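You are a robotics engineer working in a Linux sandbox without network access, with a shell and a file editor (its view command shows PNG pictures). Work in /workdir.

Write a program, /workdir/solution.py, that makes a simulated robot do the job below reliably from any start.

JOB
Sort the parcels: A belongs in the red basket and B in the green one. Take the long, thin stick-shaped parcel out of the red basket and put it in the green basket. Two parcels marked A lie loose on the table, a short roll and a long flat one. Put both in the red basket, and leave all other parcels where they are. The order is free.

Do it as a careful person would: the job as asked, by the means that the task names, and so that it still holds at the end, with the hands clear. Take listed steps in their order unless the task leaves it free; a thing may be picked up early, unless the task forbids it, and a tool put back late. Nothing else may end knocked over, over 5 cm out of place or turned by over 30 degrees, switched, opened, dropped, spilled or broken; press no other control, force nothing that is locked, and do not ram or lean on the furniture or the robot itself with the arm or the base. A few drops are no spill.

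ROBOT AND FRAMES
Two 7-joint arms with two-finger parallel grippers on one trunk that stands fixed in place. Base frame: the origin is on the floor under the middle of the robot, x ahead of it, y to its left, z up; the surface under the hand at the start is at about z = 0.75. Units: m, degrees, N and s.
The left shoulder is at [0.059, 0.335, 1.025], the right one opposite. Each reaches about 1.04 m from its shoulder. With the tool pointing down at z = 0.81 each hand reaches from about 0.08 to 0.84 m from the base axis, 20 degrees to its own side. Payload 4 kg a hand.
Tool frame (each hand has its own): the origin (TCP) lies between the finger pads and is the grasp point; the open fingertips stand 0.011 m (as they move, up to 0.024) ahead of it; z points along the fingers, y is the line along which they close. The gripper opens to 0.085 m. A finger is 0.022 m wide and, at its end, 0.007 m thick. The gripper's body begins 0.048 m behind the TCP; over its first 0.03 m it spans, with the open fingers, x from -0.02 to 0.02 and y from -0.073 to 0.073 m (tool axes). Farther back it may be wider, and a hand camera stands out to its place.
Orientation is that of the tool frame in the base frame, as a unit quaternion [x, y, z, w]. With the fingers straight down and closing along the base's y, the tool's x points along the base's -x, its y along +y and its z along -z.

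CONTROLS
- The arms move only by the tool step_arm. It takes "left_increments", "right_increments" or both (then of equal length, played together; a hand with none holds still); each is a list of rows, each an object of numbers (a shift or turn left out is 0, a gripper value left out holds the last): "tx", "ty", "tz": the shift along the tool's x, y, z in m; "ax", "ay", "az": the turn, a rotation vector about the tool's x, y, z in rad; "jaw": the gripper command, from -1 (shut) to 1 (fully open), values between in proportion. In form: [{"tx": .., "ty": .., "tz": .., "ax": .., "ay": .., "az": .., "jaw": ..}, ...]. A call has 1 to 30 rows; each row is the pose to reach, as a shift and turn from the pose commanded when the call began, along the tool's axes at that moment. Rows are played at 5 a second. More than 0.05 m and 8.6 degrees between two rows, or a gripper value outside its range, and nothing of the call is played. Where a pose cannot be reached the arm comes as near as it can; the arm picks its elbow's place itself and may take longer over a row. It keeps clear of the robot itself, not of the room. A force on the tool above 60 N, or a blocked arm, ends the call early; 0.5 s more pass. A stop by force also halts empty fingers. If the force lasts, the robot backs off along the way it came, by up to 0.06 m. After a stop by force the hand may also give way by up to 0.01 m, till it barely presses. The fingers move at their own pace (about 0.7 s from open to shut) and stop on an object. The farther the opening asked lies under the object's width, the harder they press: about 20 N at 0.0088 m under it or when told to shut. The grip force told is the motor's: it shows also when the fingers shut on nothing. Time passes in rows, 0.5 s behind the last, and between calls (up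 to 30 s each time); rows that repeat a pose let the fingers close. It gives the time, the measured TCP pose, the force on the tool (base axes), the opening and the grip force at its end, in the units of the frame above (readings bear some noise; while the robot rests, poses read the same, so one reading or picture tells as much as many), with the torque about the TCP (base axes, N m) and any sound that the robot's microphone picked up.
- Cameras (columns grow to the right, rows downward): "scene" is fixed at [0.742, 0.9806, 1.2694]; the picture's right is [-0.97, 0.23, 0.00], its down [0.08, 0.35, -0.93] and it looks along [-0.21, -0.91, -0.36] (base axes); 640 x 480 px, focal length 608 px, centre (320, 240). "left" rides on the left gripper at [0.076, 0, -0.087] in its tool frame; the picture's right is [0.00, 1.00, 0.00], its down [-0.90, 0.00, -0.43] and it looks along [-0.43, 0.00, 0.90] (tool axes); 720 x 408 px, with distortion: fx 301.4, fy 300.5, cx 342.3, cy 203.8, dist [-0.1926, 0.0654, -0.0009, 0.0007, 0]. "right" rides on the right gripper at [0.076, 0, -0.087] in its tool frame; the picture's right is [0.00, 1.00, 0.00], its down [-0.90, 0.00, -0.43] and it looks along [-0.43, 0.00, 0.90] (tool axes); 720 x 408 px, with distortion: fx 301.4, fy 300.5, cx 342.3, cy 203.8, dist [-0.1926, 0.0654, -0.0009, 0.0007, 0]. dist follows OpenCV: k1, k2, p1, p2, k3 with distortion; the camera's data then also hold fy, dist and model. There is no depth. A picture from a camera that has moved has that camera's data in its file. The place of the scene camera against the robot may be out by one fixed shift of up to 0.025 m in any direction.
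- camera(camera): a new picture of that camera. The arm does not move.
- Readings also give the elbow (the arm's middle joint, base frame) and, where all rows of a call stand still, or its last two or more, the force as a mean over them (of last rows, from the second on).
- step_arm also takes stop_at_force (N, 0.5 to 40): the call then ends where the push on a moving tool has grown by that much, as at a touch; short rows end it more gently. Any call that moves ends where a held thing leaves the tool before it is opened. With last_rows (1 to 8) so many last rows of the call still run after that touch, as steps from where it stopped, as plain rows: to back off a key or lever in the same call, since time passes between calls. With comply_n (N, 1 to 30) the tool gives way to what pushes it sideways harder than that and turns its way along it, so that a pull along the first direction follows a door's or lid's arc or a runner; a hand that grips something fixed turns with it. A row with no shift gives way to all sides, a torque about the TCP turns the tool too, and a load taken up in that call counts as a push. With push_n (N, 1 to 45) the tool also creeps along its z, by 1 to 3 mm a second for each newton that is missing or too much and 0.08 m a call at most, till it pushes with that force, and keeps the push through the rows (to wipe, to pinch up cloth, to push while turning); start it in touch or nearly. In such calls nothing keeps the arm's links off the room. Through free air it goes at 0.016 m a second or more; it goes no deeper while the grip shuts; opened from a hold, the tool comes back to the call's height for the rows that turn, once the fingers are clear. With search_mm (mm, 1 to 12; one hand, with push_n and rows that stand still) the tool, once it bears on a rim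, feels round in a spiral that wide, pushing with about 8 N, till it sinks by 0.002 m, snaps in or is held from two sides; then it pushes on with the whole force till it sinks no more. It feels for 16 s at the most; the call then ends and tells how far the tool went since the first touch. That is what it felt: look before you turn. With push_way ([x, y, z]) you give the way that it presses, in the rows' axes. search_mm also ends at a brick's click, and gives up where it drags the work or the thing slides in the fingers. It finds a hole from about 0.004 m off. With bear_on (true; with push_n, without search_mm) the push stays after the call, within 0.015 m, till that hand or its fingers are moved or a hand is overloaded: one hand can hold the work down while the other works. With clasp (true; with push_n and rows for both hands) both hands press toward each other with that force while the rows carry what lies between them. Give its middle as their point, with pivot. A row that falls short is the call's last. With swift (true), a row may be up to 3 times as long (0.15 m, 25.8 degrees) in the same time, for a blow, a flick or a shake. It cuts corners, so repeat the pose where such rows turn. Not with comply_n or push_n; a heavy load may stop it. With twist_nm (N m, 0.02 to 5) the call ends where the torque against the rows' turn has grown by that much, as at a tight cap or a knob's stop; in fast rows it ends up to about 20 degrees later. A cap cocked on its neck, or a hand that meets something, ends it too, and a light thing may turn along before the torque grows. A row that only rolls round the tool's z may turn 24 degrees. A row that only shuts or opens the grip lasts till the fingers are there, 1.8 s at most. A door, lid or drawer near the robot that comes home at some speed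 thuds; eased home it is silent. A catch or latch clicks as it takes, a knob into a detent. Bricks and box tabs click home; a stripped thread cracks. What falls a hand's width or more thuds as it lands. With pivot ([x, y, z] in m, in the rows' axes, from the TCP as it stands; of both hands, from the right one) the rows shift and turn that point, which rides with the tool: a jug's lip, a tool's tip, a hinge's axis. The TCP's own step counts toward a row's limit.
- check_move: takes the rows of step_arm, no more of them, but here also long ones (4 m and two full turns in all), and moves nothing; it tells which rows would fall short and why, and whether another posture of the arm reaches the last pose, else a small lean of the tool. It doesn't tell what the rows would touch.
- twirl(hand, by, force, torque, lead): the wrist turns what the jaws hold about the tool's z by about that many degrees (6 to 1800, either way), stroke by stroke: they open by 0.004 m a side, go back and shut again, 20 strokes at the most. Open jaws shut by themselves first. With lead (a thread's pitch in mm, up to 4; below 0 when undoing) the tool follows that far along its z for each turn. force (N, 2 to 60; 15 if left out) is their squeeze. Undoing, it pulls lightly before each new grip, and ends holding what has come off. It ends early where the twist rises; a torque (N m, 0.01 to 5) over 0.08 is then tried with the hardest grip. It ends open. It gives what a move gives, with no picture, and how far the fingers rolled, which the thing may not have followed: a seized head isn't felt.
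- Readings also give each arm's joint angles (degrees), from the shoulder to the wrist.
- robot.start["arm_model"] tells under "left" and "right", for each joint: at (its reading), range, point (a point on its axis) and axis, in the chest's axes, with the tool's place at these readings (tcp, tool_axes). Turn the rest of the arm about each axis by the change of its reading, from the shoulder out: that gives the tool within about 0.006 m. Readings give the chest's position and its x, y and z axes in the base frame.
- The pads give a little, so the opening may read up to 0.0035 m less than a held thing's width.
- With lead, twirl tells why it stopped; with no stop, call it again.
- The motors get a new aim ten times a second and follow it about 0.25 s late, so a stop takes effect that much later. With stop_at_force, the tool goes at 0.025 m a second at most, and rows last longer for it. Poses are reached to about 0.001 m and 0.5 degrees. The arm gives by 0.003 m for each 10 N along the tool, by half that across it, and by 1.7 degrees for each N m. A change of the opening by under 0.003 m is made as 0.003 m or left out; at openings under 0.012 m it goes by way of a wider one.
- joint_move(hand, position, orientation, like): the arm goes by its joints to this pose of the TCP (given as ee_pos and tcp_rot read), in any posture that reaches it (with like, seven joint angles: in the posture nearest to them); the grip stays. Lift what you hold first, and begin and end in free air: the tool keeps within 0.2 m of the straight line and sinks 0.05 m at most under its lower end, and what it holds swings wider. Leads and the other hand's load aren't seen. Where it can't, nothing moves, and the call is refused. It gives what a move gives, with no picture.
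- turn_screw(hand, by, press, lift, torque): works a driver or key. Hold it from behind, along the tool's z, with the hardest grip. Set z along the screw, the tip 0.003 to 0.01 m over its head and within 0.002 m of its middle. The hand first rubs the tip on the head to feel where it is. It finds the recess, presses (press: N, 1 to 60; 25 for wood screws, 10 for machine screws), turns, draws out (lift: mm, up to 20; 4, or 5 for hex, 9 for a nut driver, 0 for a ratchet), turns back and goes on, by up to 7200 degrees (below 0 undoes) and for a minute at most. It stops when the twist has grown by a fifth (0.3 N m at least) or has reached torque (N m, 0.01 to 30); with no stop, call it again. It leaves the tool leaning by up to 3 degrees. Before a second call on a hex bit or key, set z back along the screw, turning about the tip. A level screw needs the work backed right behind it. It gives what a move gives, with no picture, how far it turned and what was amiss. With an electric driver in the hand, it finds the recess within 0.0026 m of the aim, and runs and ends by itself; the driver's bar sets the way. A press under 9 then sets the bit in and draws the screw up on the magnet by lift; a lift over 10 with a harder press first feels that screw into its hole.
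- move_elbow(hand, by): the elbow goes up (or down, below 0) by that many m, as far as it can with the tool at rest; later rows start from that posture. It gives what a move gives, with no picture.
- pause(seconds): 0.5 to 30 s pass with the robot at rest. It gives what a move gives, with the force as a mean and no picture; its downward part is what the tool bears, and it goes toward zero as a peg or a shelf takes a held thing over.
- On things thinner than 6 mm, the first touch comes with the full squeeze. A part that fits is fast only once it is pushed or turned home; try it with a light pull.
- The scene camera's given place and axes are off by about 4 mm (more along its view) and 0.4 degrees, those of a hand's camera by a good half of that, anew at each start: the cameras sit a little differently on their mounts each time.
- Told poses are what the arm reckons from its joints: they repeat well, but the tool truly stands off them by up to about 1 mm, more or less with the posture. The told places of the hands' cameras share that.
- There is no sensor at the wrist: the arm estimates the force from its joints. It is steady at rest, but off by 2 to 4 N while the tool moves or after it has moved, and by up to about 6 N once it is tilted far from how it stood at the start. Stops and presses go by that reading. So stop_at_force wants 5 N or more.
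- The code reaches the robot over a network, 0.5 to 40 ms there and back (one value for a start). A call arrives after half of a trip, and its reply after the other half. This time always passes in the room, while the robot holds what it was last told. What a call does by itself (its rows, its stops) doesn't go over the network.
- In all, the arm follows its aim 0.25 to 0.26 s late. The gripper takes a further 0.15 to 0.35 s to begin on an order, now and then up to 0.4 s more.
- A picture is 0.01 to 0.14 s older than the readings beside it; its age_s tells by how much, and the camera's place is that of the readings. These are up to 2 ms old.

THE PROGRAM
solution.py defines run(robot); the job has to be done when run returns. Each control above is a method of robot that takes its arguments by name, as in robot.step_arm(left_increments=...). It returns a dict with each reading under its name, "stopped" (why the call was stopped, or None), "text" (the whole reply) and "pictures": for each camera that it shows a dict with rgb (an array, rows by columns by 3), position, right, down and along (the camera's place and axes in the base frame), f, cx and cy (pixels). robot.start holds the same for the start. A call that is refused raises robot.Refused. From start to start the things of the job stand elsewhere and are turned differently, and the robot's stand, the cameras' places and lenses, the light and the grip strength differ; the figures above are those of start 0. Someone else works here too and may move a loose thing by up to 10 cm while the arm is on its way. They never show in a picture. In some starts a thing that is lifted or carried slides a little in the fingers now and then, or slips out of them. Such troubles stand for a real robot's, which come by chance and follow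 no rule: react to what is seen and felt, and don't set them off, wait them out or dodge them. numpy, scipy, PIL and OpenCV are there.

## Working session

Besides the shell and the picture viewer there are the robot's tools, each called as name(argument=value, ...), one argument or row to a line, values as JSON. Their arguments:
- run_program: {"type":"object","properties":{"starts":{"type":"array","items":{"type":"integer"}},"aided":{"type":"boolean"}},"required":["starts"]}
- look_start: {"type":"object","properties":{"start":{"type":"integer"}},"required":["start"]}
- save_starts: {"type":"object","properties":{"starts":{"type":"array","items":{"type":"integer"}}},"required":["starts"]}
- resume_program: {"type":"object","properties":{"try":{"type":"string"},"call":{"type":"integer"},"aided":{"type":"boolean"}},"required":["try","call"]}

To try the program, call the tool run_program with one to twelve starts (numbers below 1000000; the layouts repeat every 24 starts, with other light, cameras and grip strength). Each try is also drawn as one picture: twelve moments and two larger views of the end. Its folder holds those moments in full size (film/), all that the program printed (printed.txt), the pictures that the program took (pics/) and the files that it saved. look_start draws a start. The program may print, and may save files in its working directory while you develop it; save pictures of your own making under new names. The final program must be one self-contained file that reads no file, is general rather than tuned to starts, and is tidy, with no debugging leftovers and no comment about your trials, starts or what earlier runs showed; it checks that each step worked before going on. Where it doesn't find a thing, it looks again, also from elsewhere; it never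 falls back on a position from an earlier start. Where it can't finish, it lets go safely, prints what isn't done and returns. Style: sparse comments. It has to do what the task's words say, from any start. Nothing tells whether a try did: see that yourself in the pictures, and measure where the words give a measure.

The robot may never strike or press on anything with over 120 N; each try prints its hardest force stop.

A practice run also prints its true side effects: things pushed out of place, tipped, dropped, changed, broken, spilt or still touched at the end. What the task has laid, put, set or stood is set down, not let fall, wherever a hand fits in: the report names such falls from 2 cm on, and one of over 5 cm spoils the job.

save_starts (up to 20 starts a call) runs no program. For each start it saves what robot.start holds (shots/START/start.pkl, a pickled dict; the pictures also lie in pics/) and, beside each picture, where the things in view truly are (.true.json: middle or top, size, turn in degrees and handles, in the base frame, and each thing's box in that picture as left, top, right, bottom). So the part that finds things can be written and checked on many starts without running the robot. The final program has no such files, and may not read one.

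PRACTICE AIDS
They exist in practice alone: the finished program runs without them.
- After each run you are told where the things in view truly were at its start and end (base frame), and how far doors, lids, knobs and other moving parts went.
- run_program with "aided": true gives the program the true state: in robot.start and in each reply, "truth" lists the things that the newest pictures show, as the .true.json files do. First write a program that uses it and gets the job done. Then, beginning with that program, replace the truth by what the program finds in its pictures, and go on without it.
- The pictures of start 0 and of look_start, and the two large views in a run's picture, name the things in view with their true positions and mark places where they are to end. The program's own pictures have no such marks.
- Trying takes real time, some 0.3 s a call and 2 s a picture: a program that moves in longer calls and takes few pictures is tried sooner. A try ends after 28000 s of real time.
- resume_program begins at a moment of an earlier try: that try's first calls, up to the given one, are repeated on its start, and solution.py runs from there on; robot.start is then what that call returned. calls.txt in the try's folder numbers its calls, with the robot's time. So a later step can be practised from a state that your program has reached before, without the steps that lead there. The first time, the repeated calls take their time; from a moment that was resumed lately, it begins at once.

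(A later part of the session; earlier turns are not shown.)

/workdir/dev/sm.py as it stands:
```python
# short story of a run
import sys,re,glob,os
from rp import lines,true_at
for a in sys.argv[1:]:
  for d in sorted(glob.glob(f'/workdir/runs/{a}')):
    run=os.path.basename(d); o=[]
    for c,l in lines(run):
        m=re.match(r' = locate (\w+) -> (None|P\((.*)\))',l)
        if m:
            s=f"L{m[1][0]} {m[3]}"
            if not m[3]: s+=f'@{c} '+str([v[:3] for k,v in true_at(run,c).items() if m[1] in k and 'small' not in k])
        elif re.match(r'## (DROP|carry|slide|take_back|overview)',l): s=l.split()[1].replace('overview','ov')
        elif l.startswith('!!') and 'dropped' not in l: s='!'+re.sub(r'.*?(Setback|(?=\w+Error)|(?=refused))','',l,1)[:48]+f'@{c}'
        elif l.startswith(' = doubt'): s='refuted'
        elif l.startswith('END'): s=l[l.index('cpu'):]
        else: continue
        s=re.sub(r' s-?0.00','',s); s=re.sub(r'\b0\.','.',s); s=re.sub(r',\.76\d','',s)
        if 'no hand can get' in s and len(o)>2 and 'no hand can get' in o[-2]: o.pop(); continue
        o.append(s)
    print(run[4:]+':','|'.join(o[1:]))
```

```bash
cd /workdir/dev; sed -n 900,1346p main.py
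```

```text
        top = cv2.fillConvexPoly(np.zeros_like(wood), cv2.convexHull(cv2.findNonZero(wood)), 1) > 0
        self.inset, self.near_table = distance_to(~top), distance_to(top) < 0.07
        self.bare = np.minimum(self.inset - 0.02, distance_to(cv2.morphologyEx(wood, cv2.MORPH_CLOSE, disc(13)) == 0) + 0.02)
        for colour in ("green", "red"):
            self.place_basket(views, colour)
            self.scan(colour)
        for name in ("flat", "roll"):
            self.spot(views, name)

    def place_basket(self, views, colour):
        middle = rough_basket(views, colour)
        if middle is None:
            raise Setback(f"the {colour} basket is not in view")
        self.baskets[colour] = pose(middle)

    def scan(self, colour, aside=0.0):
        """Measure a basket's pose and the heights of what lies in it."""
        self.mapped.discard(colour)
        for _ in range(3):
            expected = self.baskets[colour][:3, 3]
            views = list(self.look(expected + aside * Y, 0.37))
            basket = find_basket(views, colour, expected)
            if basket is None:
                self.place_basket(self.overview(0.0), colour)
                continue
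            self.baskets[colour] = basket
            if span(basket[:3, 3] - expected) < 0.04:
                heights = parcel_heights(views, basket[:3, 3], self.baskets) * (beyond_floor(basket, GRID) < WALL_FLARE)
                self.contents[colour] = (views, heights)
                self.residents[colour] = np.minimum(self.residents.get(colour, np.inf), cv2.dilate(heights, disc(7)))
                self.mapped.add(colour)
                return
        raise Setback(f"the {colour} basket cannot be made out")

    def basket_at(self, point, margin=WALL_FLARE):
        return next((colour for colour, basket in self.baskets.items() if beyond_floor(basket, point) < margin), None)

    def outside_baskets(self):
        return np.all([beyond_floor(basket, GRID) > 0 for basket in self.baskets.values()], 0)

    def free_of(self, names):
        free = ANYWHERE.copy()
        for name in set(names) & set(self.parcels) - self.astray:
            free &= ~covers(self.parcels[name], name, GRID, 0.003)
        return free

    def find_on_table(self, views, name, near=None):
        """Score and pose of a parcel on the table, around `near` or else anywhere in view."""
        def search(allowed):
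            middles = [view.picture["position"] + 0.04 * X if near is None else near for view in views]
            return best_of((*find_lying([view], name, pose([*middle[:2], TABLE + SIZE[name][2] / 2]),
                                        0.48 if near is None else 0.18, allowed), view) for view, middle in zip(views, middles))

        free = self.near_table & self.outside_baskets() & self.free_of([] if name == "flat" else set(HOME) - {name})
        score, frame, view = search(free)
        if name == "roll":
            as_stick, stick = best_of(find_lying([view], "stick", frame, 0.05, free, 6 * DEG) for view in views)
            if as_stick > 0.7 * score:
                score, frame, view = search(free & ~covers(stick, "stick", GRID, 0.003))
        return score + (0.08 if name == "stick" else 0.17 * has_label(view, name, frame)), frame

    def spot(self, views, name):
        score, frame = self.find_on_table(views, name)
        if score > 0.5:
            self.parcels[name] = frame
        return score > 0.5

    def seek_around(self, name, near):
        """Look for a parcel on the table, lying or propped up."""
        # Looking from the side away from a basket shows what its rim overhangs.
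        aims = near + np.array([np.zeros(3)] + [0.05 * spin(k * np.pi / 4 * Z) @ X for k in range(8)])
        clear = np.min([np.minimum(beyond_floor(basket, aims), 0.12) for basket in self.baskets.values()], 0)
        views = []
        for view in self.look(aims[clear.argmax()], 0.32):
            views.append(view)
            score, frame = self.find_on_table(views, name, near)
            if score > 0.7:
                break
        if score > 0.5 or name == "flat":
            return frame if score > 0.5 else None
        heights = parcel_heights(views, near, self.baskets) * (self.inset > 0) * self.free_of({"stick", "roll"} - {name})
        score, frame = find_ridge(views, heights * (self.outside_baskets() | (heights > 0.08)), name, near, 0.18)
        # Basket walls throw up false ridges, but these have no outline.
        outlined = find_lying(views, name, frame, 0.006, sway=3 * DEG)[0] > 0.2
        return self.settled(name, frame) if score > 0.35 and outlined else None

    def settled(self, name, frame):
        resting = (FLOOR if self.basket_at(frame[:3, 3]) else TABLE) + SIZE[name][2] / 2
        if frame[2, 3] < resting + 0.008 and abs(frame[2, 0]) * SIZE[name][0] < 0.015:
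            return pose([*frame[:2, 3], resting], spin(bearing(frame[:3, 0]) * Z))
        return frame

    def seek_in_basket(self, name, colour, aside=0.0):
        if colour not in self.mapped:
            self.scan(colour, aside)
        (views, heights), middle = self.contents[colour], self.baskets[colour][:3, 3]
        inside = beyond_floor(self.baskets[colour], GRID) < WALL_FLARE
        if name == "flat":
            score, frame = best_of(find_lying(views, name, pose([*middle[:2], z]), 0.12, inside)
                                   for z in np.arange(FLOOR + 0.015, RIM - 0.02, 0.018))
            return frame if score > 0.4 and has_label(views[0], name, frame) else None
        inside &= self.free_of({"stick", "roll"} - {name})
        # What has lain in the basket at every scan can be the stick, but not the roll.
        new = heights > self.residents[colour] + 0.01
        for allowed, needed in [(inside, 0.5)] * (name == "stick") + [(inside & new, 0.35)]:
            score, frame = find_ridge(views, heights * allowed, name, middle, 0.19)
            if score > needed:
                return self.settled(name, frame)
        vacant = inside & (cv2.erode(self.residents[colour], disc(7)) == 0)
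        score, frame = best_of(find_lying([view], name, pose([*middle[:2], FLOOR + SIZE[name][2] / 2]), 0.19, vacant)
                               for view in views)
        return frame if score > 0.35 and self.basket_at(frame[:3, 3], 0) else None

    def hiding_places(self, name, near):
        """Spots beside the baskets' walls and by other parcels, the nearest first."""
        sides = np.array([X, Y, -X, -Y]) * np.r_[FLOOR_HALF + 0.05, 0]
        spots = [spot for basket in self.baskets.values() for spot in apply(basket, sides)]
        spots += [frame[:3, 3] for other, frame in self.parcels.items() if other != name]
        spots = [spot for spot in spots if self.inset[cell_of(spot)] > 0 and not self.basket_at(spot)]
        return sorted(spots, key=lambda spot: span(spot - near))

    def sightings(self, name):
        """Look where a parcel was last, then farther and farther afield."""
        near = self.parcels.get(name, self.baskets["red"])[:3, 3]
        colour = self.basket_at(near)
        if colour:
            yield self.seek_in_basket(name, colour)
        if not colour or name in self.astray:
            yield self.seek_around(name, near)
        for aside in (0.0, 0.1, -0.1):
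            if self.spot(self.overview(aside), name):
                yield self.seek_around(name, self.parcels[name][:3, 3])
            self.mapped.clear()
            for colour in ("red", "green"):
                yield self.seek_in_basket(name, colour, aside / 2)
            for spot in self.hiding_places(name, near) if not aside else ():
                yield self.seek_around(name, spot)

    def locate(self, name):
        frame = next((frame for frame in self.sightings(name) if frame is not None), None)
        if frame is None:
            self.parcels.pop(name, None)
        else:
            self.parcels[name] = frame
            self.astray.discard(name)
        return frame

    def doubt(self, name):
        """Break off because a parcel seems to have moved, unless a closer look has already refuted that."""
        before, self.doubted[name] = self.doubted.get(name), self.parcels[name]
        if before is None or mismatch(before, self.parcels[name], SIZE[name][0]) > 0.008:
            raise Setback("it has moved")

    def confirm(self, name, hands):
        """A last look before touching a parcel; gives its corrected pose."""
        expected, views = self.parcels[name], [self.view(hand) for hand in hands]
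        score, frame = find_lying(views, name, expected, 0.012, sway=4 * DEG)
        if score < 0.25 or mismatch(expected, frame, SIZE[name][0]) > 0.012:
            self.doubt(name)
        else:
            self.parcels[name] = frame
        return self.parcels[name]

    def confirm_basket(self, colour, hand, name, parcel):
        """Check from above, past the load, that a basket and its parcels are still where they were mapped."""
        corners = np.array(list(itertools.product((-1, 1), repeat=3))) * (SIZE[name] / 2 + (0.015, 0.003, 0.006))
        view, basket = self.view(hand, local(self.arms.tool(hand), apply(parcel, corners))), self.baskets[colour]
        if not matches_map(view, colour, basket, self.contents[colour][1] * ~covers(self.parcels[name], name, GRID, 0.01)):
            self.failures["moved"] += 1
            if self.failures["moved"] < 3:
                raise Setback(f"the {colour} basket or something in it has moved")

    def obstacles(self, without):
        heights = np.max([heights for _, heights in self.contents.values()], 0)
        frame = self.parcels[without]
        if self.basket_at(frame[:3, 3]):
            heights[covers(frame, without, GRID, 0.005)] = 0
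            heights = cv2.morphologyEx(heights, cv2.MORPH_OPEN, disc(5))
        # Stereo rounds off the parcels' edges.
        heights = cv2.dilate(heights, disc(11)) * (heights > 0)
        for name, frame in self.parcels.items():
            if name != without and not self.basket_at(frame[:3, 3]):
                heights[covers(frame, name, GRID, 0.002)] = frame[2, 3] + SIZE[name][2] / 2 - TABLE + 0.003
        return Obstacles(self.baskets.values(), heights)

    # Handling

    def holding(self, hand):
        return 0.012 < self.arms.opening(hand) < 0.039

    def pick(self, name, grip):
        arms, hand = self.arms, grip.hand
        arms.travel({hand: shifted(self.parcels[name] @ grip.frame, 0.09 * grip.way)}, {hand: grip.opening})
        goal = self.confirm(name, [hand]) @ grip.frame
        arms.feel({hand: shifted(goal, 0.035 * grip.way)})
        arms.feel({hand: goal})
        if arms.miss({hand: goal}) < 0.007:
            arms.set_jaws({hand: 0.0})
            if self.holding(hand):
                return
            arms.set_jaws({hand: grip.opening})
        self.astray.add(name)
        arms.rise([hand], grip.way, step=0.02)
        raise Setback("the fingers did not get hold of it")

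    def set_down(self, hand, goal, way=Z, tolerance=np.inf):
        """Lower the load until it rests and let go, unless it is held up farther off than `tolerance`."""
        arms = self.arms
        arms.feel({hand: shifted(goal, -0.002 * way)}, force=6)
        if not self.holding(hand):
            raise Setback("it slipped from the fingers")
        if arms.miss({hand: goal}) > tolerance:
            raise Setback("something is in the way below it")
        arms.set_jaws({hand: arms.opening(hand) + 0.016})
        arms.rise([hand], way, step=0.02)

    def carry(self, name, grip, spot):
        arms, hand = self.arms, grip.hand
        self.failures[grip.kind] += 1
        self.pick(name, grip)
        origin, goal = arms.tool(hand), spot @ grip.frame
        colour = self.basket_at(spot[:3, 3])
        self.mapped -= {self.basket_at(origin[:3, 3])}
        try:
            arms.rise([hand], grip.way, step=0.015)
            arms.go({hand: at_height(goal, TRAVEL)}, step=0.025, turn=6, hold=2)
            if not self.holding(hand):
                raise Setback("it slipped from the fingers")
            if colour:
                self.confirm_basket(colour, hand, name, arms.tool(hand) @ np.linalg.inv(grip.frame))
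            self.set_down(hand, goal, tolerance=0.025)
        except self.setbacks:
            if self.holding(hand):
                self.take_back(hand, origin, grip.way)
            self.parcels[name] = arms.tool(hand) @ np.linalg.inv(grip.frame)
            self.astray.add(name)
            raise
        self.failures[grip.kind] -= 1
        self.parcels[name] = spot
        self.mapped -= {colour}

    def take_back(self, hand, origin, way):
        try:
            self.arms.rise([hand], step=0.015)
            self.arms.go({hand: at_height(shifted(origin, 0.1 * way), TRAVEL)}, step=0.025, turn=6)
            self.arms.feel({hand: shifted(origin, 0.1 * way)})
            self.set_down(hand, origin, way)
        except self.setbacks:
            if self.holding(hand):
                self.set_down(hand, at_height(self.arms.tool(hand), origin[2, 3]))

    def slide(self, name, grip, stations):
        """Press the fingertips on a parcel and slide it through the stations."""
        arms, hand = self.arms, grip.hand
        arms.travel({hand: shifted(self.parcels[name] @ grip.frame, 0.09 * grip.way)}, {hand: grip.opening})
        start = self.confirm(name, [hand]) @ grip.frame
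        arms.feel({hand: shifted(start, 0.035 * grip.way)})
        arms.feel({hand: shifted(start, -0.005 * grip.way)}, force=6)
        try:
            if arms.miss({hand: start}) > 0.013:
                raise Setback("the fingertips did not meet it as expected")
            if name == "flat" and shows_wood(self.view(hand), name, self.parcels[name]):
                self.doubt(name)
            self.mapped -= {self.basket_at(self.parcels[name][:3, 3])}
            press = {"push_n": SLIDE_FORCE[name], "push_way": (-start[2, :3]).tolist()}
            arms.move({hand: arms.tool(hand)}, hold=4, **press)
            for station in stations:
                # The parcel turns a little less than the fingertips do.
                lag = np.clip(wrap(bearing(station[:3, 0]) - bearing(self.parcels[name][:3, 0])), -2.5 * DEG, 2.5 * DEG)
                goal = at_height(station @ pose(axes=spin(lag * Z)) @ grip.frame, arms.tool(hand)[2, 3])
                far = mismatch(station, self.parcels[name], SIZE[name][0]) > 0.004
                if far and arms.move({hand: goal}, step=0.015, turn=4.5, **press):
                    break
                self.parcels[name] = station
            self.parcels[name] = arms.tool(hand) @ np.linalg.inv(grip.frame)
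        finally:
            way = arms.tool(hand)[:3, :3] @ start[:3, :3].T @ grip.way
            # Pressed fingers count as holding, so leaving the parcel may end this move early.
            arms.move({hand: shifted(arms.tool(hand), 0.1 * way)}, step=0.02)
            arms.rise([hand], step=0.025)

    def free_up(self, name, obstacles):
        """Drag the stick or the roll with shut fingertips from where the fingers cannot get round it."""
        parcel, (length, _, height) = self.parcels[name], SIZE[name]
        contacts = lattice(np.linspace(-1, 1, 7) * (length / 2 - 0.014), [0.0], height / 2)[:, 0]
        leans = itertools.product(range(0, 360, 15), (0, -8, 8, -17, 17, -28, 28, 40), (0, -8, 8, -17, 17, -28, 28, -38, 38))
        grips = self.wary(pressing_grips(parcel, contacts, leans, 0.0, obstacles))
        plan = plan_slide(name, drag_routes(name, parcel, obstacles), grips, obstacles, self.inset)
        if plan is None:
            raise Setback("no hand can get at it")
        self.failures[plan[0].kind] += 2
        self.astray.add(name)
        self.slide(name, *plan)

    def wary(self, grips):
        """Make the grips dearer that have failed before."""
        return [grip._replace(cost=grip.cost + 0.4 * self.failures[grip.kind]) for grip in grips]

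    def advance_bar(self, name):
        """Take the stick or the roll to its basket, or else to where the nearer hand can take it on."""
        parcel, basket, obstacles = self.parcels[name], self.baskets[HOME[name]], self.obstacles(name)
        grips = self.wary(grasp_options(name, parcel, obstacles, self.basket_at(parcel[:3, 3])))
        taker = min(HANDS, key=lambda hand: span(basket[:3, 3] - SHOULDER[hand]))
        cost, direct = plan_carry(name, parcel, grips, *basket_spots(name, basket, obstacles), obstacles)
        bound = cost - 2.5 - 2 * self.failures[name, "relay"]
        _, relay = plan_carry(name, parcel, grips, *relay_spots(name, taker, self.bare, obstacles), obstacles, bound)
        if relay or direct:
            self.carry(name, *(relay or direct))
            self.failures[name, "relay"] += relay is not None
        else:
            self.free_up(name, obstacles)

    def squeeze(self):
        """The weaker of the two hands' pushes on what is between them, and their distance."""
        line = self.arms.tool("left")[:3, 3] - self.arms.tool("right")[:3, 3]
        distance = np.linalg.norm(line)
        return min(SIDE[hand] * self.arms.force(hand) @ line / distance for hand in HANDS), distance

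    def shift_clasped(self, goal, distance, step):
        """Carry the clasped parcel to a pose and check that it is still between the hands."""
        arms, change = self.arms, goal @ np.linalg.inv(self.parcels["flat"])
        before = np.mean([arms.tool(hand)[:3, 3] for hand in HANDS], 0)
        stopped = arms.move({hand: change @ arms.tool(hand) for hand in HANDS}, step=step, hold=3, clasp=True, push_n=CLASP_FORCE)
        after = np.mean([arms.tool(hand)[:3, 3] for hand in HANDS], 0)
        self.parcels["flat"] = shifted(goal, after - apply(change, before[None])[0])
        push, apart = self.squeeze()
        if stopped or push < 4 or abs(apart - distance) > 0.01:
            raise Setback(stopped or "it is not between the hands")

    def unclasp(self, lowest):
        """Lower the clasped parcel until it rests; the stop itself eases the squeeze."""
        arms, parcel = self.arms, self.parcels["flat"]
        if self.squeeze()[0] > 4:
            drop = (lowest + SIZE["flat"][2] / 2 - parcel[2, 3]) * Z
            arms.move({hand: shifted(arms.tool(hand), drop) for hand in HANDS}, step=0.003, stop_at_force=7)
        arms.move({hand: shifted(arms.tool(hand), 0.006 * SIDE[hand] * parcel[:3, 0]) for hand in HANDS}, step=0.001)
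        arms.rise(HANDS, step=0.015)

    def carry_flat(self, grips, berth):
        arms = self.arms
        arms.travel(clasp_tools(self.parcels["flat"], grips, 0.012, 0.11), {hand: grips[hand].opening for hand in HANDS})
        origin = self.confirm("flat", HANDS)
        arms.feel(clasp_tools(origin, grips, 0.012, 0.035))
        arms.feel(clasp_tools(origin, grips, 0.012))
        if arms.miss(clasp_tools(origin, grips, 0.012)) > 0.005:
            raise Setback("the fingers did not get down beside it")
        if shows_wood(self.view("right"), "flat", origin):
            self.doubt("flat")
        arms.go(clasp_tools(origin, grips, 0.002), step=0.002)
        distance = np.linalg.norm(grips["left"].frame[:3, 3] - grips["right"].frame[:3, 3])
        try:
            arms.move({hand: arms.tool(hand) for hand in HANDS}, hold=6, clasp=True, push_n=CLASP_FORCE)
            self.parcels["flat"] = shifted(origin, np.mean(
                [arms.tool(hand)[:3, 3] - tool[:3, 3] for hand, tool in clasp_tools(origin, grips).items()], 0))
            self.shift_clasped(shifted(origin, 0.012 * Z), distance, 0.004)
            self.shift_clasped(at_height(origin, FLAT_TRAVEL), distance, 0.012)
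            self.shift_clasped(at_height(berth, FLAT_TRAVEL), distance, 0.014)
            self.confirm_basket("red", "right", "flat", self.parcels["flat"])
            self.shift_clasped(shifted(berth, 0.006 * Z), distance, 0.008)
        except self.setbacks:
            self.astray.add("flat")
            try:
                push, apart = self.squeeze()
                if push > 4 and abs(apart - distance) < 0.01:
                    for station in (at_height(self.parcels["flat"], FLAT_TRAVEL), at_height(origin, FLAT_TRAVEL),
                                    shifted(origin, 0.008 * Z)):
                        self.shift_clasped(station, distance, 0.012)
            finally:
                self.unclasp(TABLE)
            raise
        self.unclasp(FLOOR)
        self.mapped.discard("red")

    def advance_flat(self):
        """Clasp the flat parcel and lay it in the basket, or first slide it to where that can be done."""
        obstacles = self.obstacles("flat")
        grips, berth = plan_clasp(self.baskets["red"], obstacles)
        parcel = self.parcels["flat"] = aligned(self.parcels["flat"], berth)
        points = lattice(spread(0.34, 0.62, 0.015), spread(-0.08, 0.34, 0.03), parcel[2, 3])
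        spots = np.concatenate([[parcel], poses_at(points, [bearing(berth[:3, 0])])])
        costs = staging_costs(spots, grips, obstacles, self.inset) + 2 * span(spots[:, :3, 3] - berth[:3, 3])
        if parcel[:3, 0] @ berth[:3, 0] > np.cos(12 * DEG) and costs[0] < costs.min() + 0.8 + 0.5 * self.failures["slide"]:
            self.carry_flat(grips, berth)
            return
        costs = (costs + span(spots[:, :3, 3] - parcel[:3, 3]))[1:]
        pressing = pressing_grips(parcel, lattice([0.0], (0, -0.018, 0.018), SIZE["flat"][2] / 2)[0],
                                  itertools.product((-90, 90), (0, -15, 15, -28, 28, 40), [0]), OPEN, obstacles)
        for k in np.argsort(costs)[:40:8]:
            if np.isfinite(costs[k]):
                plan = plan_slide("flat", slide_routes(parcel, spots[k + 1]), pressing, obstacles, self.inset)
                if plan:
                    self.slide("flat", *plan)
                    self.failures["slide"] += 1
                    return
        raise Setback("it cannot be slid to where both hands reach it")

    def deliver(self, name):
        """Look and act in turn until the parcel is seen in its basket. Gives what went wrong, or None."""
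        trouble = "it did not stay in the basket"
        for attempts_left in range(ATTEMPTS, -1, -1):
            try:
                if HOME[name] not in self.mapped:
                    self.scan(HOME[name])
                parcel = self.locate(name)
                if parcel is None:
                    return "it was not found"
                if self.basket_at(parcel[:3, 3], 0) == HOME[name] and parcel[2, 3] < RIM - 0.02:
                    return None
                if attempts_left and name == "flat":
                    self.advance_flat()
                elif attempts_left:
                    self.advance_bar(name)
            except self.setbacks as setback:
                trouble = str(setback)
                self.mapped.clear()
                self.withdraw()
        return trouble

    def withdraw(self):
        for hand in sorted(HANDS, key=lambda hand: -self.arms.tool(hand)[2, 3]):
            try:
                self.arms.park(hand)
            except self.setbacks:
                if self.arms.tool(hand)[2, 3] > RIM:
                    self.arms.straighten(hand, READY[hand])


def run(robot):
    sorter = Sorter(robot)
    for aside in (0.0, 0.1, -0.1):
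        try:
            sorter.survey(aside)
            break
        except sorter.setbacks as setback:
            trouble = setback
            sorter.withdraw()
    else:
        print(f"Not done: no parcel was sorted, because {trouble}.")
        return
    troubles = {name: sorter.deliver(name) for name in ("stick", "roll", "flat")}
    troubles = {name: trouble and sorter.deliver(name) for name, trouble in troubles.items()}
    sorter.withdraw()
    for name, trouble in troubles.items():
        if trouble:
            print(f"Not done: the {name} parcel is not in the {HOME[name]} basket ({trouble}).")
    if not any(troubles.values()):
        print("All three parcels are in their baskets.")
```

```bash
cd /workdir/dev; python3 -W ignore sm.py '016_start10'; python3 -W ignore sm.py '016_start17'; cat instr.py; cat drop.py; cat rp.py; cat lg.py; ls /workdir /workdir/*/ | head -60
```

```text
start10: Ls .692,.184 y-19|carry|DROP|Ls .747,.087 y13|slide|!('it has moved') call 65@65|Ls .744,.091 y10|slide|!('it has moved') call 91@91|Ls .747,.086 y14|slide|Ls .721,.102 y2|slide|Ls .680,.098 y3|slide|!('it has moved') call 157@157|Ls .680,.098 y3|slide|Ls .703,.095 y2|slide|Ls .679,.102 y0|slide|Ls .703,.101 y2|slide|!('it has moved') call 242@242|Ls .703,.102 y2|slide|Ls .680,.099 y2|slide|Ls .711,.095 y1|Lr .446,.032 y-37|carry|Lr .443,-.045 y0|carry|Lr .442,-.045 y0|carry|DROP|Lr .442,.052 y23|carry|Lr .429,.123 y30|carry|!('it slipped from the fingers') call 387@387|Lr .419,.132 y31|carry|Lr .428,.137 y30|carry|Lr .429,.137 y30|carry|Lr .428,.137 y30|carry|Lr .427,.137 y30|carry|Lr .427,.138 y29|carry|Lr .428,.137 y30|carry|Lr .428,.138 y29|Lf .380,.583 y-42|slide|Lf .472,.341 y86|carry_flat|!('the arm fell short') call 549@549|Lf .666,.273,.787 y-87|Ls .711,.095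 y1|slide|!('it has moved') call 576@576|Ls .711,.095 y2|slide|Ls .685,.098 y-1|slide|Ls .707,.097 y-4|slide|Ls .684,.096 y-5|slide|Ls .717,.096 y-4|slide|Ls .696,.094 y-0|slide|!('it has moved') call 701@701|Ls .695,.095 y-2|slide|Ls .718,.096 y-4|slide|!('it has moved') call 747@747|Ls .718,.096 y-4|slide|refuted|Ls .692,.097 y-5|slide|!('it has moved') call 792@792|Ls .692,.097 y-4|slide|Ls .714,.097 y-3|Lr .427,.138 y30|carry|!('stopped in row 12 (right hand): the held thing@844|Lr .429,.171 y41|carry|!('stopped in row 6 (left hand): the held thing l@864|Lr .436,.175 y40|carry|!('stopped in row 6 (left hand): the held thing l@885|Lr .478,.103 y29|carry|!('stopped in row 7 (left hand): the held thing l@906|Lr .463,.085 y34|carry|!('stopped in row 6 (right hand): the held thing @928|Lr .464,.076 y58|carry|Lr .379,.043 y76|carry|Lr .365,.046 y75|carry|Lr .381,.043 y75|carry|Lr .380,.043 y74|carry|Lr .380,.043 y74|carry|!('it slipped from the fingers') call 1028@1028|Lr .392,.054 y-87|carry|!('stopped in row 11 (right hand): the held thing@1050|Lr .473,.065 y-66|cpu 287 MB 283
start17: Ls .744,.181 y-20|carry|DROP|Ls .598,-.016 y-4|carry|DROP|Ls .598,-.156 y-3|carry|!('it has moved') call 88@88|ov|ov|ov|Ls None@299 [([.674, -.115, .885], -3.0, '90')]|Lr .456,.020 y-67|carry|take_back|!('it slipped from the fingers') call 314@314|!('stopped in row 5 (left hand): the held thing l@314|Lr .451,.021 y-68|carry|DROP|Lr .524,.023 y-70|carry|!('stopped in row 6 (left hand): the held thing l@359|Lr .555,.070 y-66|carry|!('it slipped from the fingers') call 384@384|Lr .531,.024 y-76|carry|!('stopped in row 5 (left hand): the held thing l@408|Lr .527,.023 y-79|carry|Lr .530,.012 y-89|carry|!('stopped in row 8 (left hand): the held thing l@446|Lr .483,.012 y-92|carry|DROP|Lr .572,.088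 y-64|carry|Lr .714,.238 y69|Lf .507,.259 y-83|carry_flat|Lf .697,.257,.787 y88|Ls .654,.291 y87|slide|!('the fingertips did not meet it as expected') c@558|Ls .654,.275 y87|slide|!('it has moved') call 583@583|Ls .655,.291 y87|slide|!('the fingertips did not meet it as expected') c@614|ov|Ls .731,.284 y89|slide|!('the fingertips did not meet it as expected') c@671|Ls .734,.287 y-91|slide|!('it has moved') call 696@696|Ls .656,.292 y86|slide|!('the fingertips did not meet it as expected') c@727|Ls .735,.288 y-91|slide|refuted|Ls .750,.302 y-85|!('no hand can get at it') call 770@770|Ls .757,.301 y-78|slide|Ls .761,.279 y-89|!('no hand can get at it') call 812@812|Ls .761,.279 y-89|cpu 308 MB 282


import time as _time
_log=open('log.txt','w'); _S={}
def _f(x):
    if isinstance(x,np.ndarray):
        if x.shape==(4,4):
            if x[2,2]<0: l,y=lean_and_yaw(x[:3,:3]); return f'T({x[0,3]:.3f},{x[1,3]:.3f},{x[2,3]:.3f} y{y/DEG:.0f} l{np.linalg.norm(l)/DEG:.0f})'
            return f'P({x[0,3]:.3f},{x[1,3]:.3f},{x[2,3]:.3f} y{bearing(x[:3,0])/DEG:.0f} s{x[2,0]:.2f})'
        return str(np.round(x,3).tolist()) if x.size<5 else '.'
    if isinstance(x,Grip): return f'Grip({x.cost:.2f} {x.hand} {_f(x.frame)} w{x.opening:.3f} {x.kind})'
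    if isinstance(x,(float,np.floating)): return f'{x:.3f}'
    if isinstance(x,(list,tuple)): return '['+','.join(map(_f,x))+']' if len(x)<5 else f'<{len(x)}>'
    if isinstance(x,dict): return '{'+','.join(f'{k}:{_f(v)}' for k,v in x.items())+'}'
    if x is None or isinstance(x,(str,int,bool,np.bool_)): return str(x)
    return '.'
def _w(*a): print(*a,file=_log,flush=True)
def _wrap(owner,n,pre=False,args=True):
    f=owner[n] if isinstance(owner,dict) else getattr(owner,n)
    def g(*a,**k):
        t=_time.process_time(); s=' '.join(x for x in map(_f,a) if x!='.') if args else ''
        if pre: _w('##',n,s,'call',_S.get('n'))
        try: r=f(*a,**k)
        except Exception as e:
            if not getattr(e,'told',0): e.told=1; _w('!!',n,s,repr(e)[:200],'call',_S.get('n'))
            raise
        if n=='move':
            st=a[0].state; _w('   mv',_S['n'],st['t'],s,_f(k),'->',' '.join(f"{_f(a[0].tool(h))} F{st[h+'_force']} w{st[h+'_width']} g{st[h+'_finger_force']} j{[round(j) for j in st[h+'_joint angles']]}" for h in a[1]),r and r[:90] or '')
        elif not pre: _w(' =',n,s,'->',_f(r),f'{_time.process_time()-t:.1f}s')
        return r
    owner.__setitem__(n,g) if isinstance(owner,dict) else setattr(owner,n,g)
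for _n in 'deliver carry slide carry_flat scan free_up take_back withdraw overview unclasp set_down'.split(): _wrap(Sorter,_n,True)
for _n in 'locate confirm confirm_basket doubt seek_around seek_in_basket'.split(): _wrap(Sorter,_n)
for _n in 'move straighten'.split(): _wrap(Arms,_n)
for _n in 'find_basket find_lying find_ridge plan_carry plan_clasp plan_slide grasp_options shows_wood'.split(): _wrap(globals(),_n,args=False)
class _R:
    def __init__(s,r): s.r=r; s.start=r.start; s.Refused=r.Refused; _S['n']=0; _S['ey']=0
    def __getattr__(s,n):
        def g(**k):
            _S['n']+=1
            try: o=getattr(s.r,n)(**k)
            except s.Refused as e: _w('!! refused',n,str(e)[:300]); raise
            for t in o.get('truth') or []:
                if 'centre' in t and 'yaw' in t and _S.get(t['name'],None)!=(v:=(t['centre'],t['yaw'],t.get('tilt'))):
                    old=_S.get(t['name']); _S[t['name']]=v
                    if old and (np.abs(np.array(old[0])-v[0]).max()>.003 or abs(old[1]-v[1])>3): _w('  TT',t['name'],*v,t.get('foot_top_z'),'call',_S['n'])
            if n=='camera': _w('   cam',_S['n'],k['camera'],np.round(o['pictures'][k['camera']]['position'],4).tolist())
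            else:
                _S['ey']=min(_S['ey'],o['right_elbow'][1])
                x=[l for l in o['text'].split('\n') if not l.startswith(('t:','left_','right_','chest','left joints','right joints')) and 'changed by as much' not in l]
                if x: _w('  ?? call',_S['n'],' | '.join(x)[:400])
            return o
        return g
_run=run
def run(robot):
    _run(_R(robot)); _w('END elbow',_S['ey'],'cpu',round(_time.process_time()),'MB',__import__('resource').getrusage(0).ru_maxrss//1000)

_mv=Arms.move; _carry=Sorter.carry; _D={'stick':2,'roll':2}
def _c(self,name,*a):
    _D['s']=self; _D['name']=name
    _D.setdefault('rng',np.random.default_rng(int(self.arms.robot.start['pictures']['left']['rgb'].astype(int).sum())))
    return _carry(self,name,*a)
def _m(self,goals,jaws=None,**k):
    name=_D.get('name')
    if k.get('turn')==6 and k.get('hold')==2 and _D[name]>0:
        (hand,goal),=goals.items(); a=self.tool(hand); ends=[]
        for f in (a,goal):
            (lean,yaw),ahead=lean_and_yaw(f[:3,:3]),bearing(f[:3,3]-SHOULDER[hand]); ends.append(np.r_[f[:3,3],lean,ahead+wrap(yaw-ahead)])
        vs=np.linspace(*ends,60)
        ok=np.any([np.abs(beyond_floor(b,vs[:,:3])-.025)<.055 for b in _D['s'].baskets.values()],0)
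        if ok.any():
            _D[name]-=1; v=vs[_D['rng'].choice(np.where(ok)[0])]; g={hand:pose(v[:3],spin(v[3:6])@downward(v[6]))}
            if not _mv(self,g,None,**k):
                _w('## DROP',name,_f(g)); _mv(self,g,{hand:.045},hold=4); _mv(self,g,{hand:0},hold=4)
            return 'dropped'
    return _mv(self,goals,jaws,**k)
Arms.move=_m; Sorter.carry=_c
from util import *
import main as M, functools
@functools.lru_cache(None)
def cp(run): return campics(run)
def pic(run,c): return loadpic(cp(run)[c])
def hand(run,c): return 'left' if 'left' in cp(run)[c].split('/')[-1] else 'right'
@functools.lru_cache(None)
def tint(run,h): return M.wood_tint([pic(run,c) for c in sorted(cp(run))[:4] if hand(run,c)==h])
def view(run,c,opening=.085,load=None):
    p=pic(run,c); return M.View(p,toolof(p),opening,tint(run,hand(run,c)),load)
def lines(run):
    call=0
    for l in open(f'/workdir/runs/{run}/log.txt'):
        m=re.match(r'   (mv|cam) (\d+)',l)
        if m: call=int(m[2])
        yield call,l.rstrip()
def P(s):
    m=re.search(r'P\(([-\d.]+),([-\d.]+),([-\d.]+) y([-\d]+) s([-\d.]+)',s); x,y,z,a,sl=map(float,m.groups())
    return M.pose([x,y,z],M.spin(a*M.DEG*M.Z)@M.spin(-np.arcsin(sl)*M.Y))
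def scans(run):
    """(colour, calls, basket)"""
    out=[]; cs=[]
    for c,l in lines(run):
        if l.startswith('## scan'): col=l.split()[2]
        if l.startswith('   cam'): cs.append(c)
        if l.startswith(' = find_basket') and 'P(' in l: out.append((col,cs[-5:],P(l)))
    return out
def baskets(run,call):
    return {col:b for col,cs,b in scans(run) if cs[0]<=max(call,32)}
def true_at(run,call):
    t={k:(v['centre'],v['yaw'],v.get('tilt')) for k,v in truth(int(run.split('start')[1])).items() if 'centre' in v and 'yaw' in v} if isinstance(truth(0),dict) else {}
    for c,l in lines(run):
        m=re.match(r'  TT (.*) (\[[^]]*\]) ([-\d.]+) (\S+) (.*) call (\d+)',l)
        if m and int(m[6])<=call: t[m[1]]=(eval(m[2]),float(m[3]),m[4],m[5])
    return t
def F(x): return f'({x[0,3]:.3f},{x[1,3]:.3f},{x[2,3]:.3f} y{M.bearing(x[:3,0])/M.DEG:.0f} s{x[2,0]:.2f})'
class Rob: start={}; Refused=KeyboardInterrupt
def sorter(run,upto=0):
    """A Sorter with the survey and all scans up to a call replayed."""
    S=M.Sorter(Rob()); S.arms.miss=lambda g:0
    S.overview=lambda a:[view(run,c) for c in sorted(cp(run))[:4]]
    sc=scans(run); first=[i for i,s in enumerate(sc) if s[0]=='red'][0]
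    S.scan=lambda c,a=0:None; S.survey(0); del S.scan
    for i,s in enumerate(sc):
        if i in (first-1,first) or (i>first and s[1][-1]<=upto): rescan(S,run,s)
    return S
def rescan(S,run,s):
    S.baskets[s[0]]=s[2]; S.look=lambda *a:(view(run,k) for k in s[1]); S.scan(s[0])
import sys,re
for d in sys.argv[1:]:
    lo=0
    if ':' in d: d,lo=d.split(':'); lo=int(lo)
    print('---',d); out=[]; call=0
    for l in open(f'/workdir/runs/{d}/log.txt'):
        l=l.rstrip()
        m=re.match(r'   (mv|cam) (\d+)',l)
        if m: call=int(m[2])
        if call<lo or not re.match(r'##|!!|END|  \?\?|  TT| = locate',l) or re.match(r'## (scan|set_down|unclasp|withdraw|deliver)',l) or "Setback('dropped')" in l: continue
        if l.startswith('!!') and 'left the tool' in l: continue
        l=re.sub(r' s-?0.00','',l); l=re.sub(r' [\d.]+s$','',l); l=re.sub(r'Grip\(([\d.]+) (\w)\w+ T\([^ ]* y([-\d]+) l(\d+)\) w[\d.]+ (\([^)]*\)|\w+)\)',r'G(\1 \2 y\3 l\4)',l)
        l=re.sub(r'^!! (\w+) .*Setback',r'!! \1 ',l); l=re.sub(r'; the commanded.*','',l); l=re.sub(r'\b0\.','.',l); l=l.replace(' parcel','').replace(' call ','@').replace(' = locate ','L ').replace(' -> ',' ').replace(', ',',')
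        out.append(l.strip()[:150])
    print(' | '.join(out))
/workdir:
dev
ls_true.py
pics
runs
shots
solution.py
start0

/workdir/dev/:
base.py
drop.py
e1.py
ed.py
instr.py
lg.py
lg.sh
main.py
main_v1.py
main_v2.py
mk.sh
p1.py
p2.py
rp.py
sm.py
st.py
t1.py
t10.py
t11.py
t12.py
t13.py
t13b.py
t2.py
t3.py
t4.py
t5.py
t6.py
t7.py
t8.py
t9.py
tr.sh
util.py

/workdir/pics/:

/workdir/runs/:
003_start0
004_start0
005_start0
005_start1
005_start10
005_start11
005_start2
005_start3
005_start4
005_start5
005_start6
005_start7
005_start8
005_start9
```

```bash
cd /workdir/dev; awk '/mv 38[0-9] /{f=1} f' ../runs/016_start10/log.txt | grep -v '^   cam' | grep -v find_lying | sed 's/ j\[[^]]*\]//g' | cut -c1-230 | head -60
```

```text
   mv 380 641.6 {left:T(0.424,0.120,0.811 y30 l0)} None {step:0.005,stop_at_force:7} -> T(0.423,0.119,0.811 y30 l0) F[0.6, 0.0, 0.3] w0.0664 g0.0 
   mv 381 643.9 {left:T(0.424,0.120,0.776 y30 l0)} None {step:0.005,stop_at_force:7} -> T(0.424,0.120,0.776 y31 l0) F[1.2, 0.5, 0.6] w0.0664 g0.1 
   mv 382 646.4 {left:T(0.424,0.120,0.776 y31 l0)} {left:0.000} {hold:5} -> T(0.424,0.120,0.776 y31 l0) F[1.3, 0.5, 0.7] w0.0221 g23.4 
  TT short roll parcel [0.428, 0.123, 0.923] -149.0 90 [0.909, 0.938] call 383
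   mv 383 649.3 {left:T(0.424,0.120,0.935 y31 l0)} None {step:0.015} -> T(0.424,0.121,0.935 y31 l0) F[1.4, 0.4, -0.5] w0.0221 g22.7 
  TT short roll parcel [0.429, 0.136, 0.923] -150.0 90 [0.908, 0.938] call 384
   mv 384 650.4 {left:T(0.425,0.133,0.935 y30 l0)} None {step:0.025,turn:6,hold:2} -> T(0.425,0.134,0.935 y30 l0) F[1.2, -0.8, -1.0] w0.0221 g23.3 
## set_down left T(0.425,0.133,0.776 y30 l0) call 384
  TT short roll parcel [0.419, 0.13, 0.765] -150.0 90 [0.75, 0.78] call 385
  ?? call 385 stopped in row 22 (left hand): the held thing left the tool; the commanded pose is now the measured one
   mv 385 655.0 {left:T(0.425,0.133,0.774 y30 l0)} None {step:0.005,stop_at_force:6} -> T(0.425,0.133,0.832 y30 l0) F[0.9, -0.1, 0.6] w0.0 g16.7 stopped in row 22 (left hand): the held thing left the tool; the commanded pose is no
   mv 386 657.1 {left:T(0.425,0.133,0.774 y30 l0)} None {step:0.005,stop_at_force:6} -> T(0.425,0.133,0.803 y30 l0) F[0.4, -0.5, 2.2] w0.0 g13.6 stopped in row 8 (left hand): the force on the tool changed by as much as was asked; 
   mv 387 658.1 {left:T(0.425,0.133,0.774 y30 l0)} None {step:0.005,stop_at_force:6} -> T(0.425,0.132,0.803 y30 l0) F[0.8, -0.4, 0.6] w0.0 g16.1 stopped in row 2 (left hand): the force on the tool changed by as much as was asked; 
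!! set_down left T(0.425,0.133,0.776 y30 l0) Setback('it slipped from the fingers') call 387
## withdraw  call 387
   mv 388 659.6 {left:T(0.425,0.132,0.935 y30 l0)} None {} -> T(0.425,0.134,0.935 y30 l0) F[0.3, -1.1, 0.5] w0.0 g17.2 
   mv 389 662.5 {left:T(0.440,0.470,1.100 y0 l0)} {left:0.085} {} -> T(0.441,0.470,1.099 y-0 l0) F[-0.3, -0.5, -0.1] w0.0851 g0.1 
## scan red call 389
   mv 390 665.2 {left:T(0.667,0.253,1.014 y-8 l18)} {left:0.085} {hold:2} -> T(0.667,0.253,1.014 y-7 l18) F[0.2, -1.6, 0.1] w0.0851 g0.1 
   mv 392 666.5 {left:T(0.673,0.303,1.014 y-8 l18)} {left:0.085} {hold:2} -> T(0.673,0.303,1.014 y-7 l18) F[0.3, -0.9, 0.6] w0.0851 g0.1 
   mv 394 667.9 {left:T(0.711,0.247,1.014 y-8 l18)} {left:0.085} {hold:2} -> T(0.711,0.247,1.014 y-8 l18) F[-0.8, 0.2, -0.2] w0.0851 g0.1 
   mv 396 669.2 {left:T(0.660,0.203,1.014 y-8 l18)} {left:0.085} {hold:2} -> T(0.660,0.204,1.014 y-8 l18) F[0.1, -1.0, -0.4] w0.0851 g0.1 
   mv 398 670.7 {left:T(0.622,0.259,1.014 y-8 l18)} {left:0.085} {hold:2} -> T(0.622,0.259,1.014 y-8 l18) F[-0.4, -0.7, -0.5] w0.0851 g0.0 
 = find_basket  -> P(0.712,0.247,0.858 y89 s0.00) 0.2s
   mv 400 675.6 {left:T(0.385,0.154,0.964 y-29 l18)} {left:0.085} {hold:2} -> T(0.385,0.153,0.964 y-29 l18) F[0.8, 0.0, 1.0] w0.0851 g0.0 
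 = seek_around roll [0.425, 0.132, 0.788] -> P(0.419,0.132,0.761 y31 s0.00) 0.3s
 = locate roll -> P(0.419,0.132,0.761 y31 s0.00) 0.3s
 = grasp_options  -> <30> 0.6s
 = plan_carry  -> [inf,None] 0.1s
 = plan_carry  -> [0.012,[Grip(0.00 right T(0.000,0.000,0.015 y0 l0) w0.066 ('roll', 'right', 0, 0)),P(0.425,0.133,0.761 y30 s0.00)]] 0.0s
## carry roll Grip(0.00 right T(0.000,0.000,0.015 y0 l0) w0.066 ('roll', 'right', 0, 0)) P(0.425,0.133,0.761 y30 s0.00) call 401
   mv 402 679.9 {left:T(0.440,0.470,1.100 y0 l0)} {left:0.085} {} -> T(0.440,0.470,1.099 y-0 l0) F[-0.3, -0.2, 0.5] w0.0851 g0.2 
   mv 403 684.0 {right:T(0.419,0.132,0.935 y31 l0)} {right:0.066} {hold:2} -> T(0.419,0.133,0.935 y30 l0) F[0.2, 0.3, 1.7] w0.0664 g0.0 
   mv 404 685.8 {right:T(0.419,0.132,0.866 y31 l0)} None {step:0.020,hold:2} -> T(0.419,0.131,0.867 y30 l0) F[0.0, 0.1, 1.0] w0.0664 g0.1 
 = confirm roll [right] -> P(0.417,0.129,0.761 y31 s0.00) 0.0s
   mv 406 688.9 {right:T(0.417,0.129,0.811 y31 l0)} None {step:0.005,stop_at_force:7} -> T(0.416,0.129,0.811 y30 l0) F[-0.8, 1.1, 1.4] w0.0661 g0.0 
   mv 407 691.2 {right:T(0.417,0.129,0.776 y31 l0)} None {step:0.005,stop_at_force:7} -> T(0.417,0.129,0.776 y31 l0) F[-0.8, 0.3, 0.4] w0.0661 g0.0 
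   mv 408 693.9 {right:T(0.417,0.129,0.776 y31 l0)} {right:0.000} {hold:5} -> T(0.417,0.129,0.777 y31 l0) F[-1.0, 0.2, 0.9] w0.0221 g22.6 
  TT short roll parcel [0.419, 0.13, 0.916] -149.0 90 [0.9, 0.931] call 409
   mv 409 696.8 {right:T(0.417,0.129,0.935 y31 l0)} None {step:0.015} -> T(0.416,0.129,0.935 y31 l0) F[0.1, 0.1, -0.6] w0.0221 g22.4 
  TT short roll parcel [0.428, 0.135, 0.916] -150.0 89 [0.901, 0.931] call 410
   mv 410 698.0 {right:T(0.425,0.133,0.935 y30 l0)} None {step:0.025,turn:6,hold:2} -> T(0.425,0.134,0.935 y30 l0) F[-1.6, -0.8, 0.5] w0.0221 g23.0 
## set_down right T(0.425,0.133,0.776 y30 l0) call 410
  TT short roll parcel [0.427, 0.134, 0.77] -150.0 89 [0.754, 0.785] call 411
  TT short roll parcel [0.428, 0.135, 0.765] -150.0 90 [0.75, 0.779] call 412
   mv 412 705.7 {right:T(0.425,0.133,0.774 y30 l0)} None {step:0.005,stop_at_force:6} -> T(0.425,0.134,0.783 y30 l0) F[-0.3, 0.0, 2.6] w0.0221 g23.7 stopped in row 4 (right hand): the force on the tool changed by as much as was as
   mv 413 706.8 {right:T(0.425,0.133,0.774 y30 l0)} None {step:0.005,stop_at_force:6} -> T(0.426,0.134,0.783 y30 l0) F[-0.2, 0.0, 1.2] w0.0221 g23.4 stopped in row 3 (right hand): the force on the tool changed by as much as was as
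   mv 414 708.9 {right:T(0.426,0.134,0.783 y30 l0)} {right:0.038} {hold:5} -> T(0.426,0.134,0.783 y30 l0) F[0.0, -0.2, 1.3] w0.0381 g0.0 
   mv 415 711.2 {right:T(0.426,0.134,0.935 y30 l0)} None {step:0.020} -> T(0.425,0.135,0.935 y30 l0) F[-0.1, 0.3, 0.6] w0.0381 g0.1 
   mv 416 715.1 {right:T(0.440,-0.470,1.100 y0 l0)} {right:0.085} {} -> T(0.440,-0.470,1.100 y0 l0) F[1.1, 0.5, 1.5] w0.0851 g0.0 
   mv 417 717.9 {left:T(0.385,0.155,0.964 y-29 l18)} {left:0.085} {hold:2} -> T(0.384,0.155,0.963 y-29 l18) F[0.8, 0.3, 0.0] w0.0851 g0.0 
 = seek_around roll [0.425, 0.133, 0.761] -> P(0.428,0.137,0.761 y30 s0.00) 0.3s
 = locate roll -> P(0.428,0.137,0.761 y30 s0.00) 0.3s
 = grasp_options  -> <28> 0.5s
 = plan_carry  -> [inf,None] 0.1s
 = plan_carry  -> [0.010,[Grip(0.00 right T(0.000,0.000,0.015 y0 l0) w0.066 ('roll', 'right', 0, 0)),P(0.425,0.133,0.761 y30 s0.00)]] 0.0s
## carry roll Grip(0.00 right T(0.000,0.000,0.015 y0 l0) w0.066 ('roll', 'right', 0, 0)) P(0.425,0.133,0.761 y30 s0.00) call 418
   mv 419 722.0 {left:T(0.440,0.470,1.100 y0 l0)} {left:0.085} {} -> T(0.441,0.470,1.100 y0 l0) F[0.6, -1.3, 0.5] w0.0851 g0.1 
   mv 420 726.1 {right:T(0.428,0.137,0.935 y30 l0)} {right:0.066} {hold:2} -> T(0.430,0.137,0.936 y30 l0) F[-1.5, 0.2, 1.0] w0.0664 g0.0 
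   mv 421 727.8 {right:T(0.428,0.137,0.866 y30 l0)} None {step:0.020,hold:2} -> T(0.427,0.137,0.866 y30 l0) F[0.1, 1.8, 2.1] w0.0664 g0.0 
```

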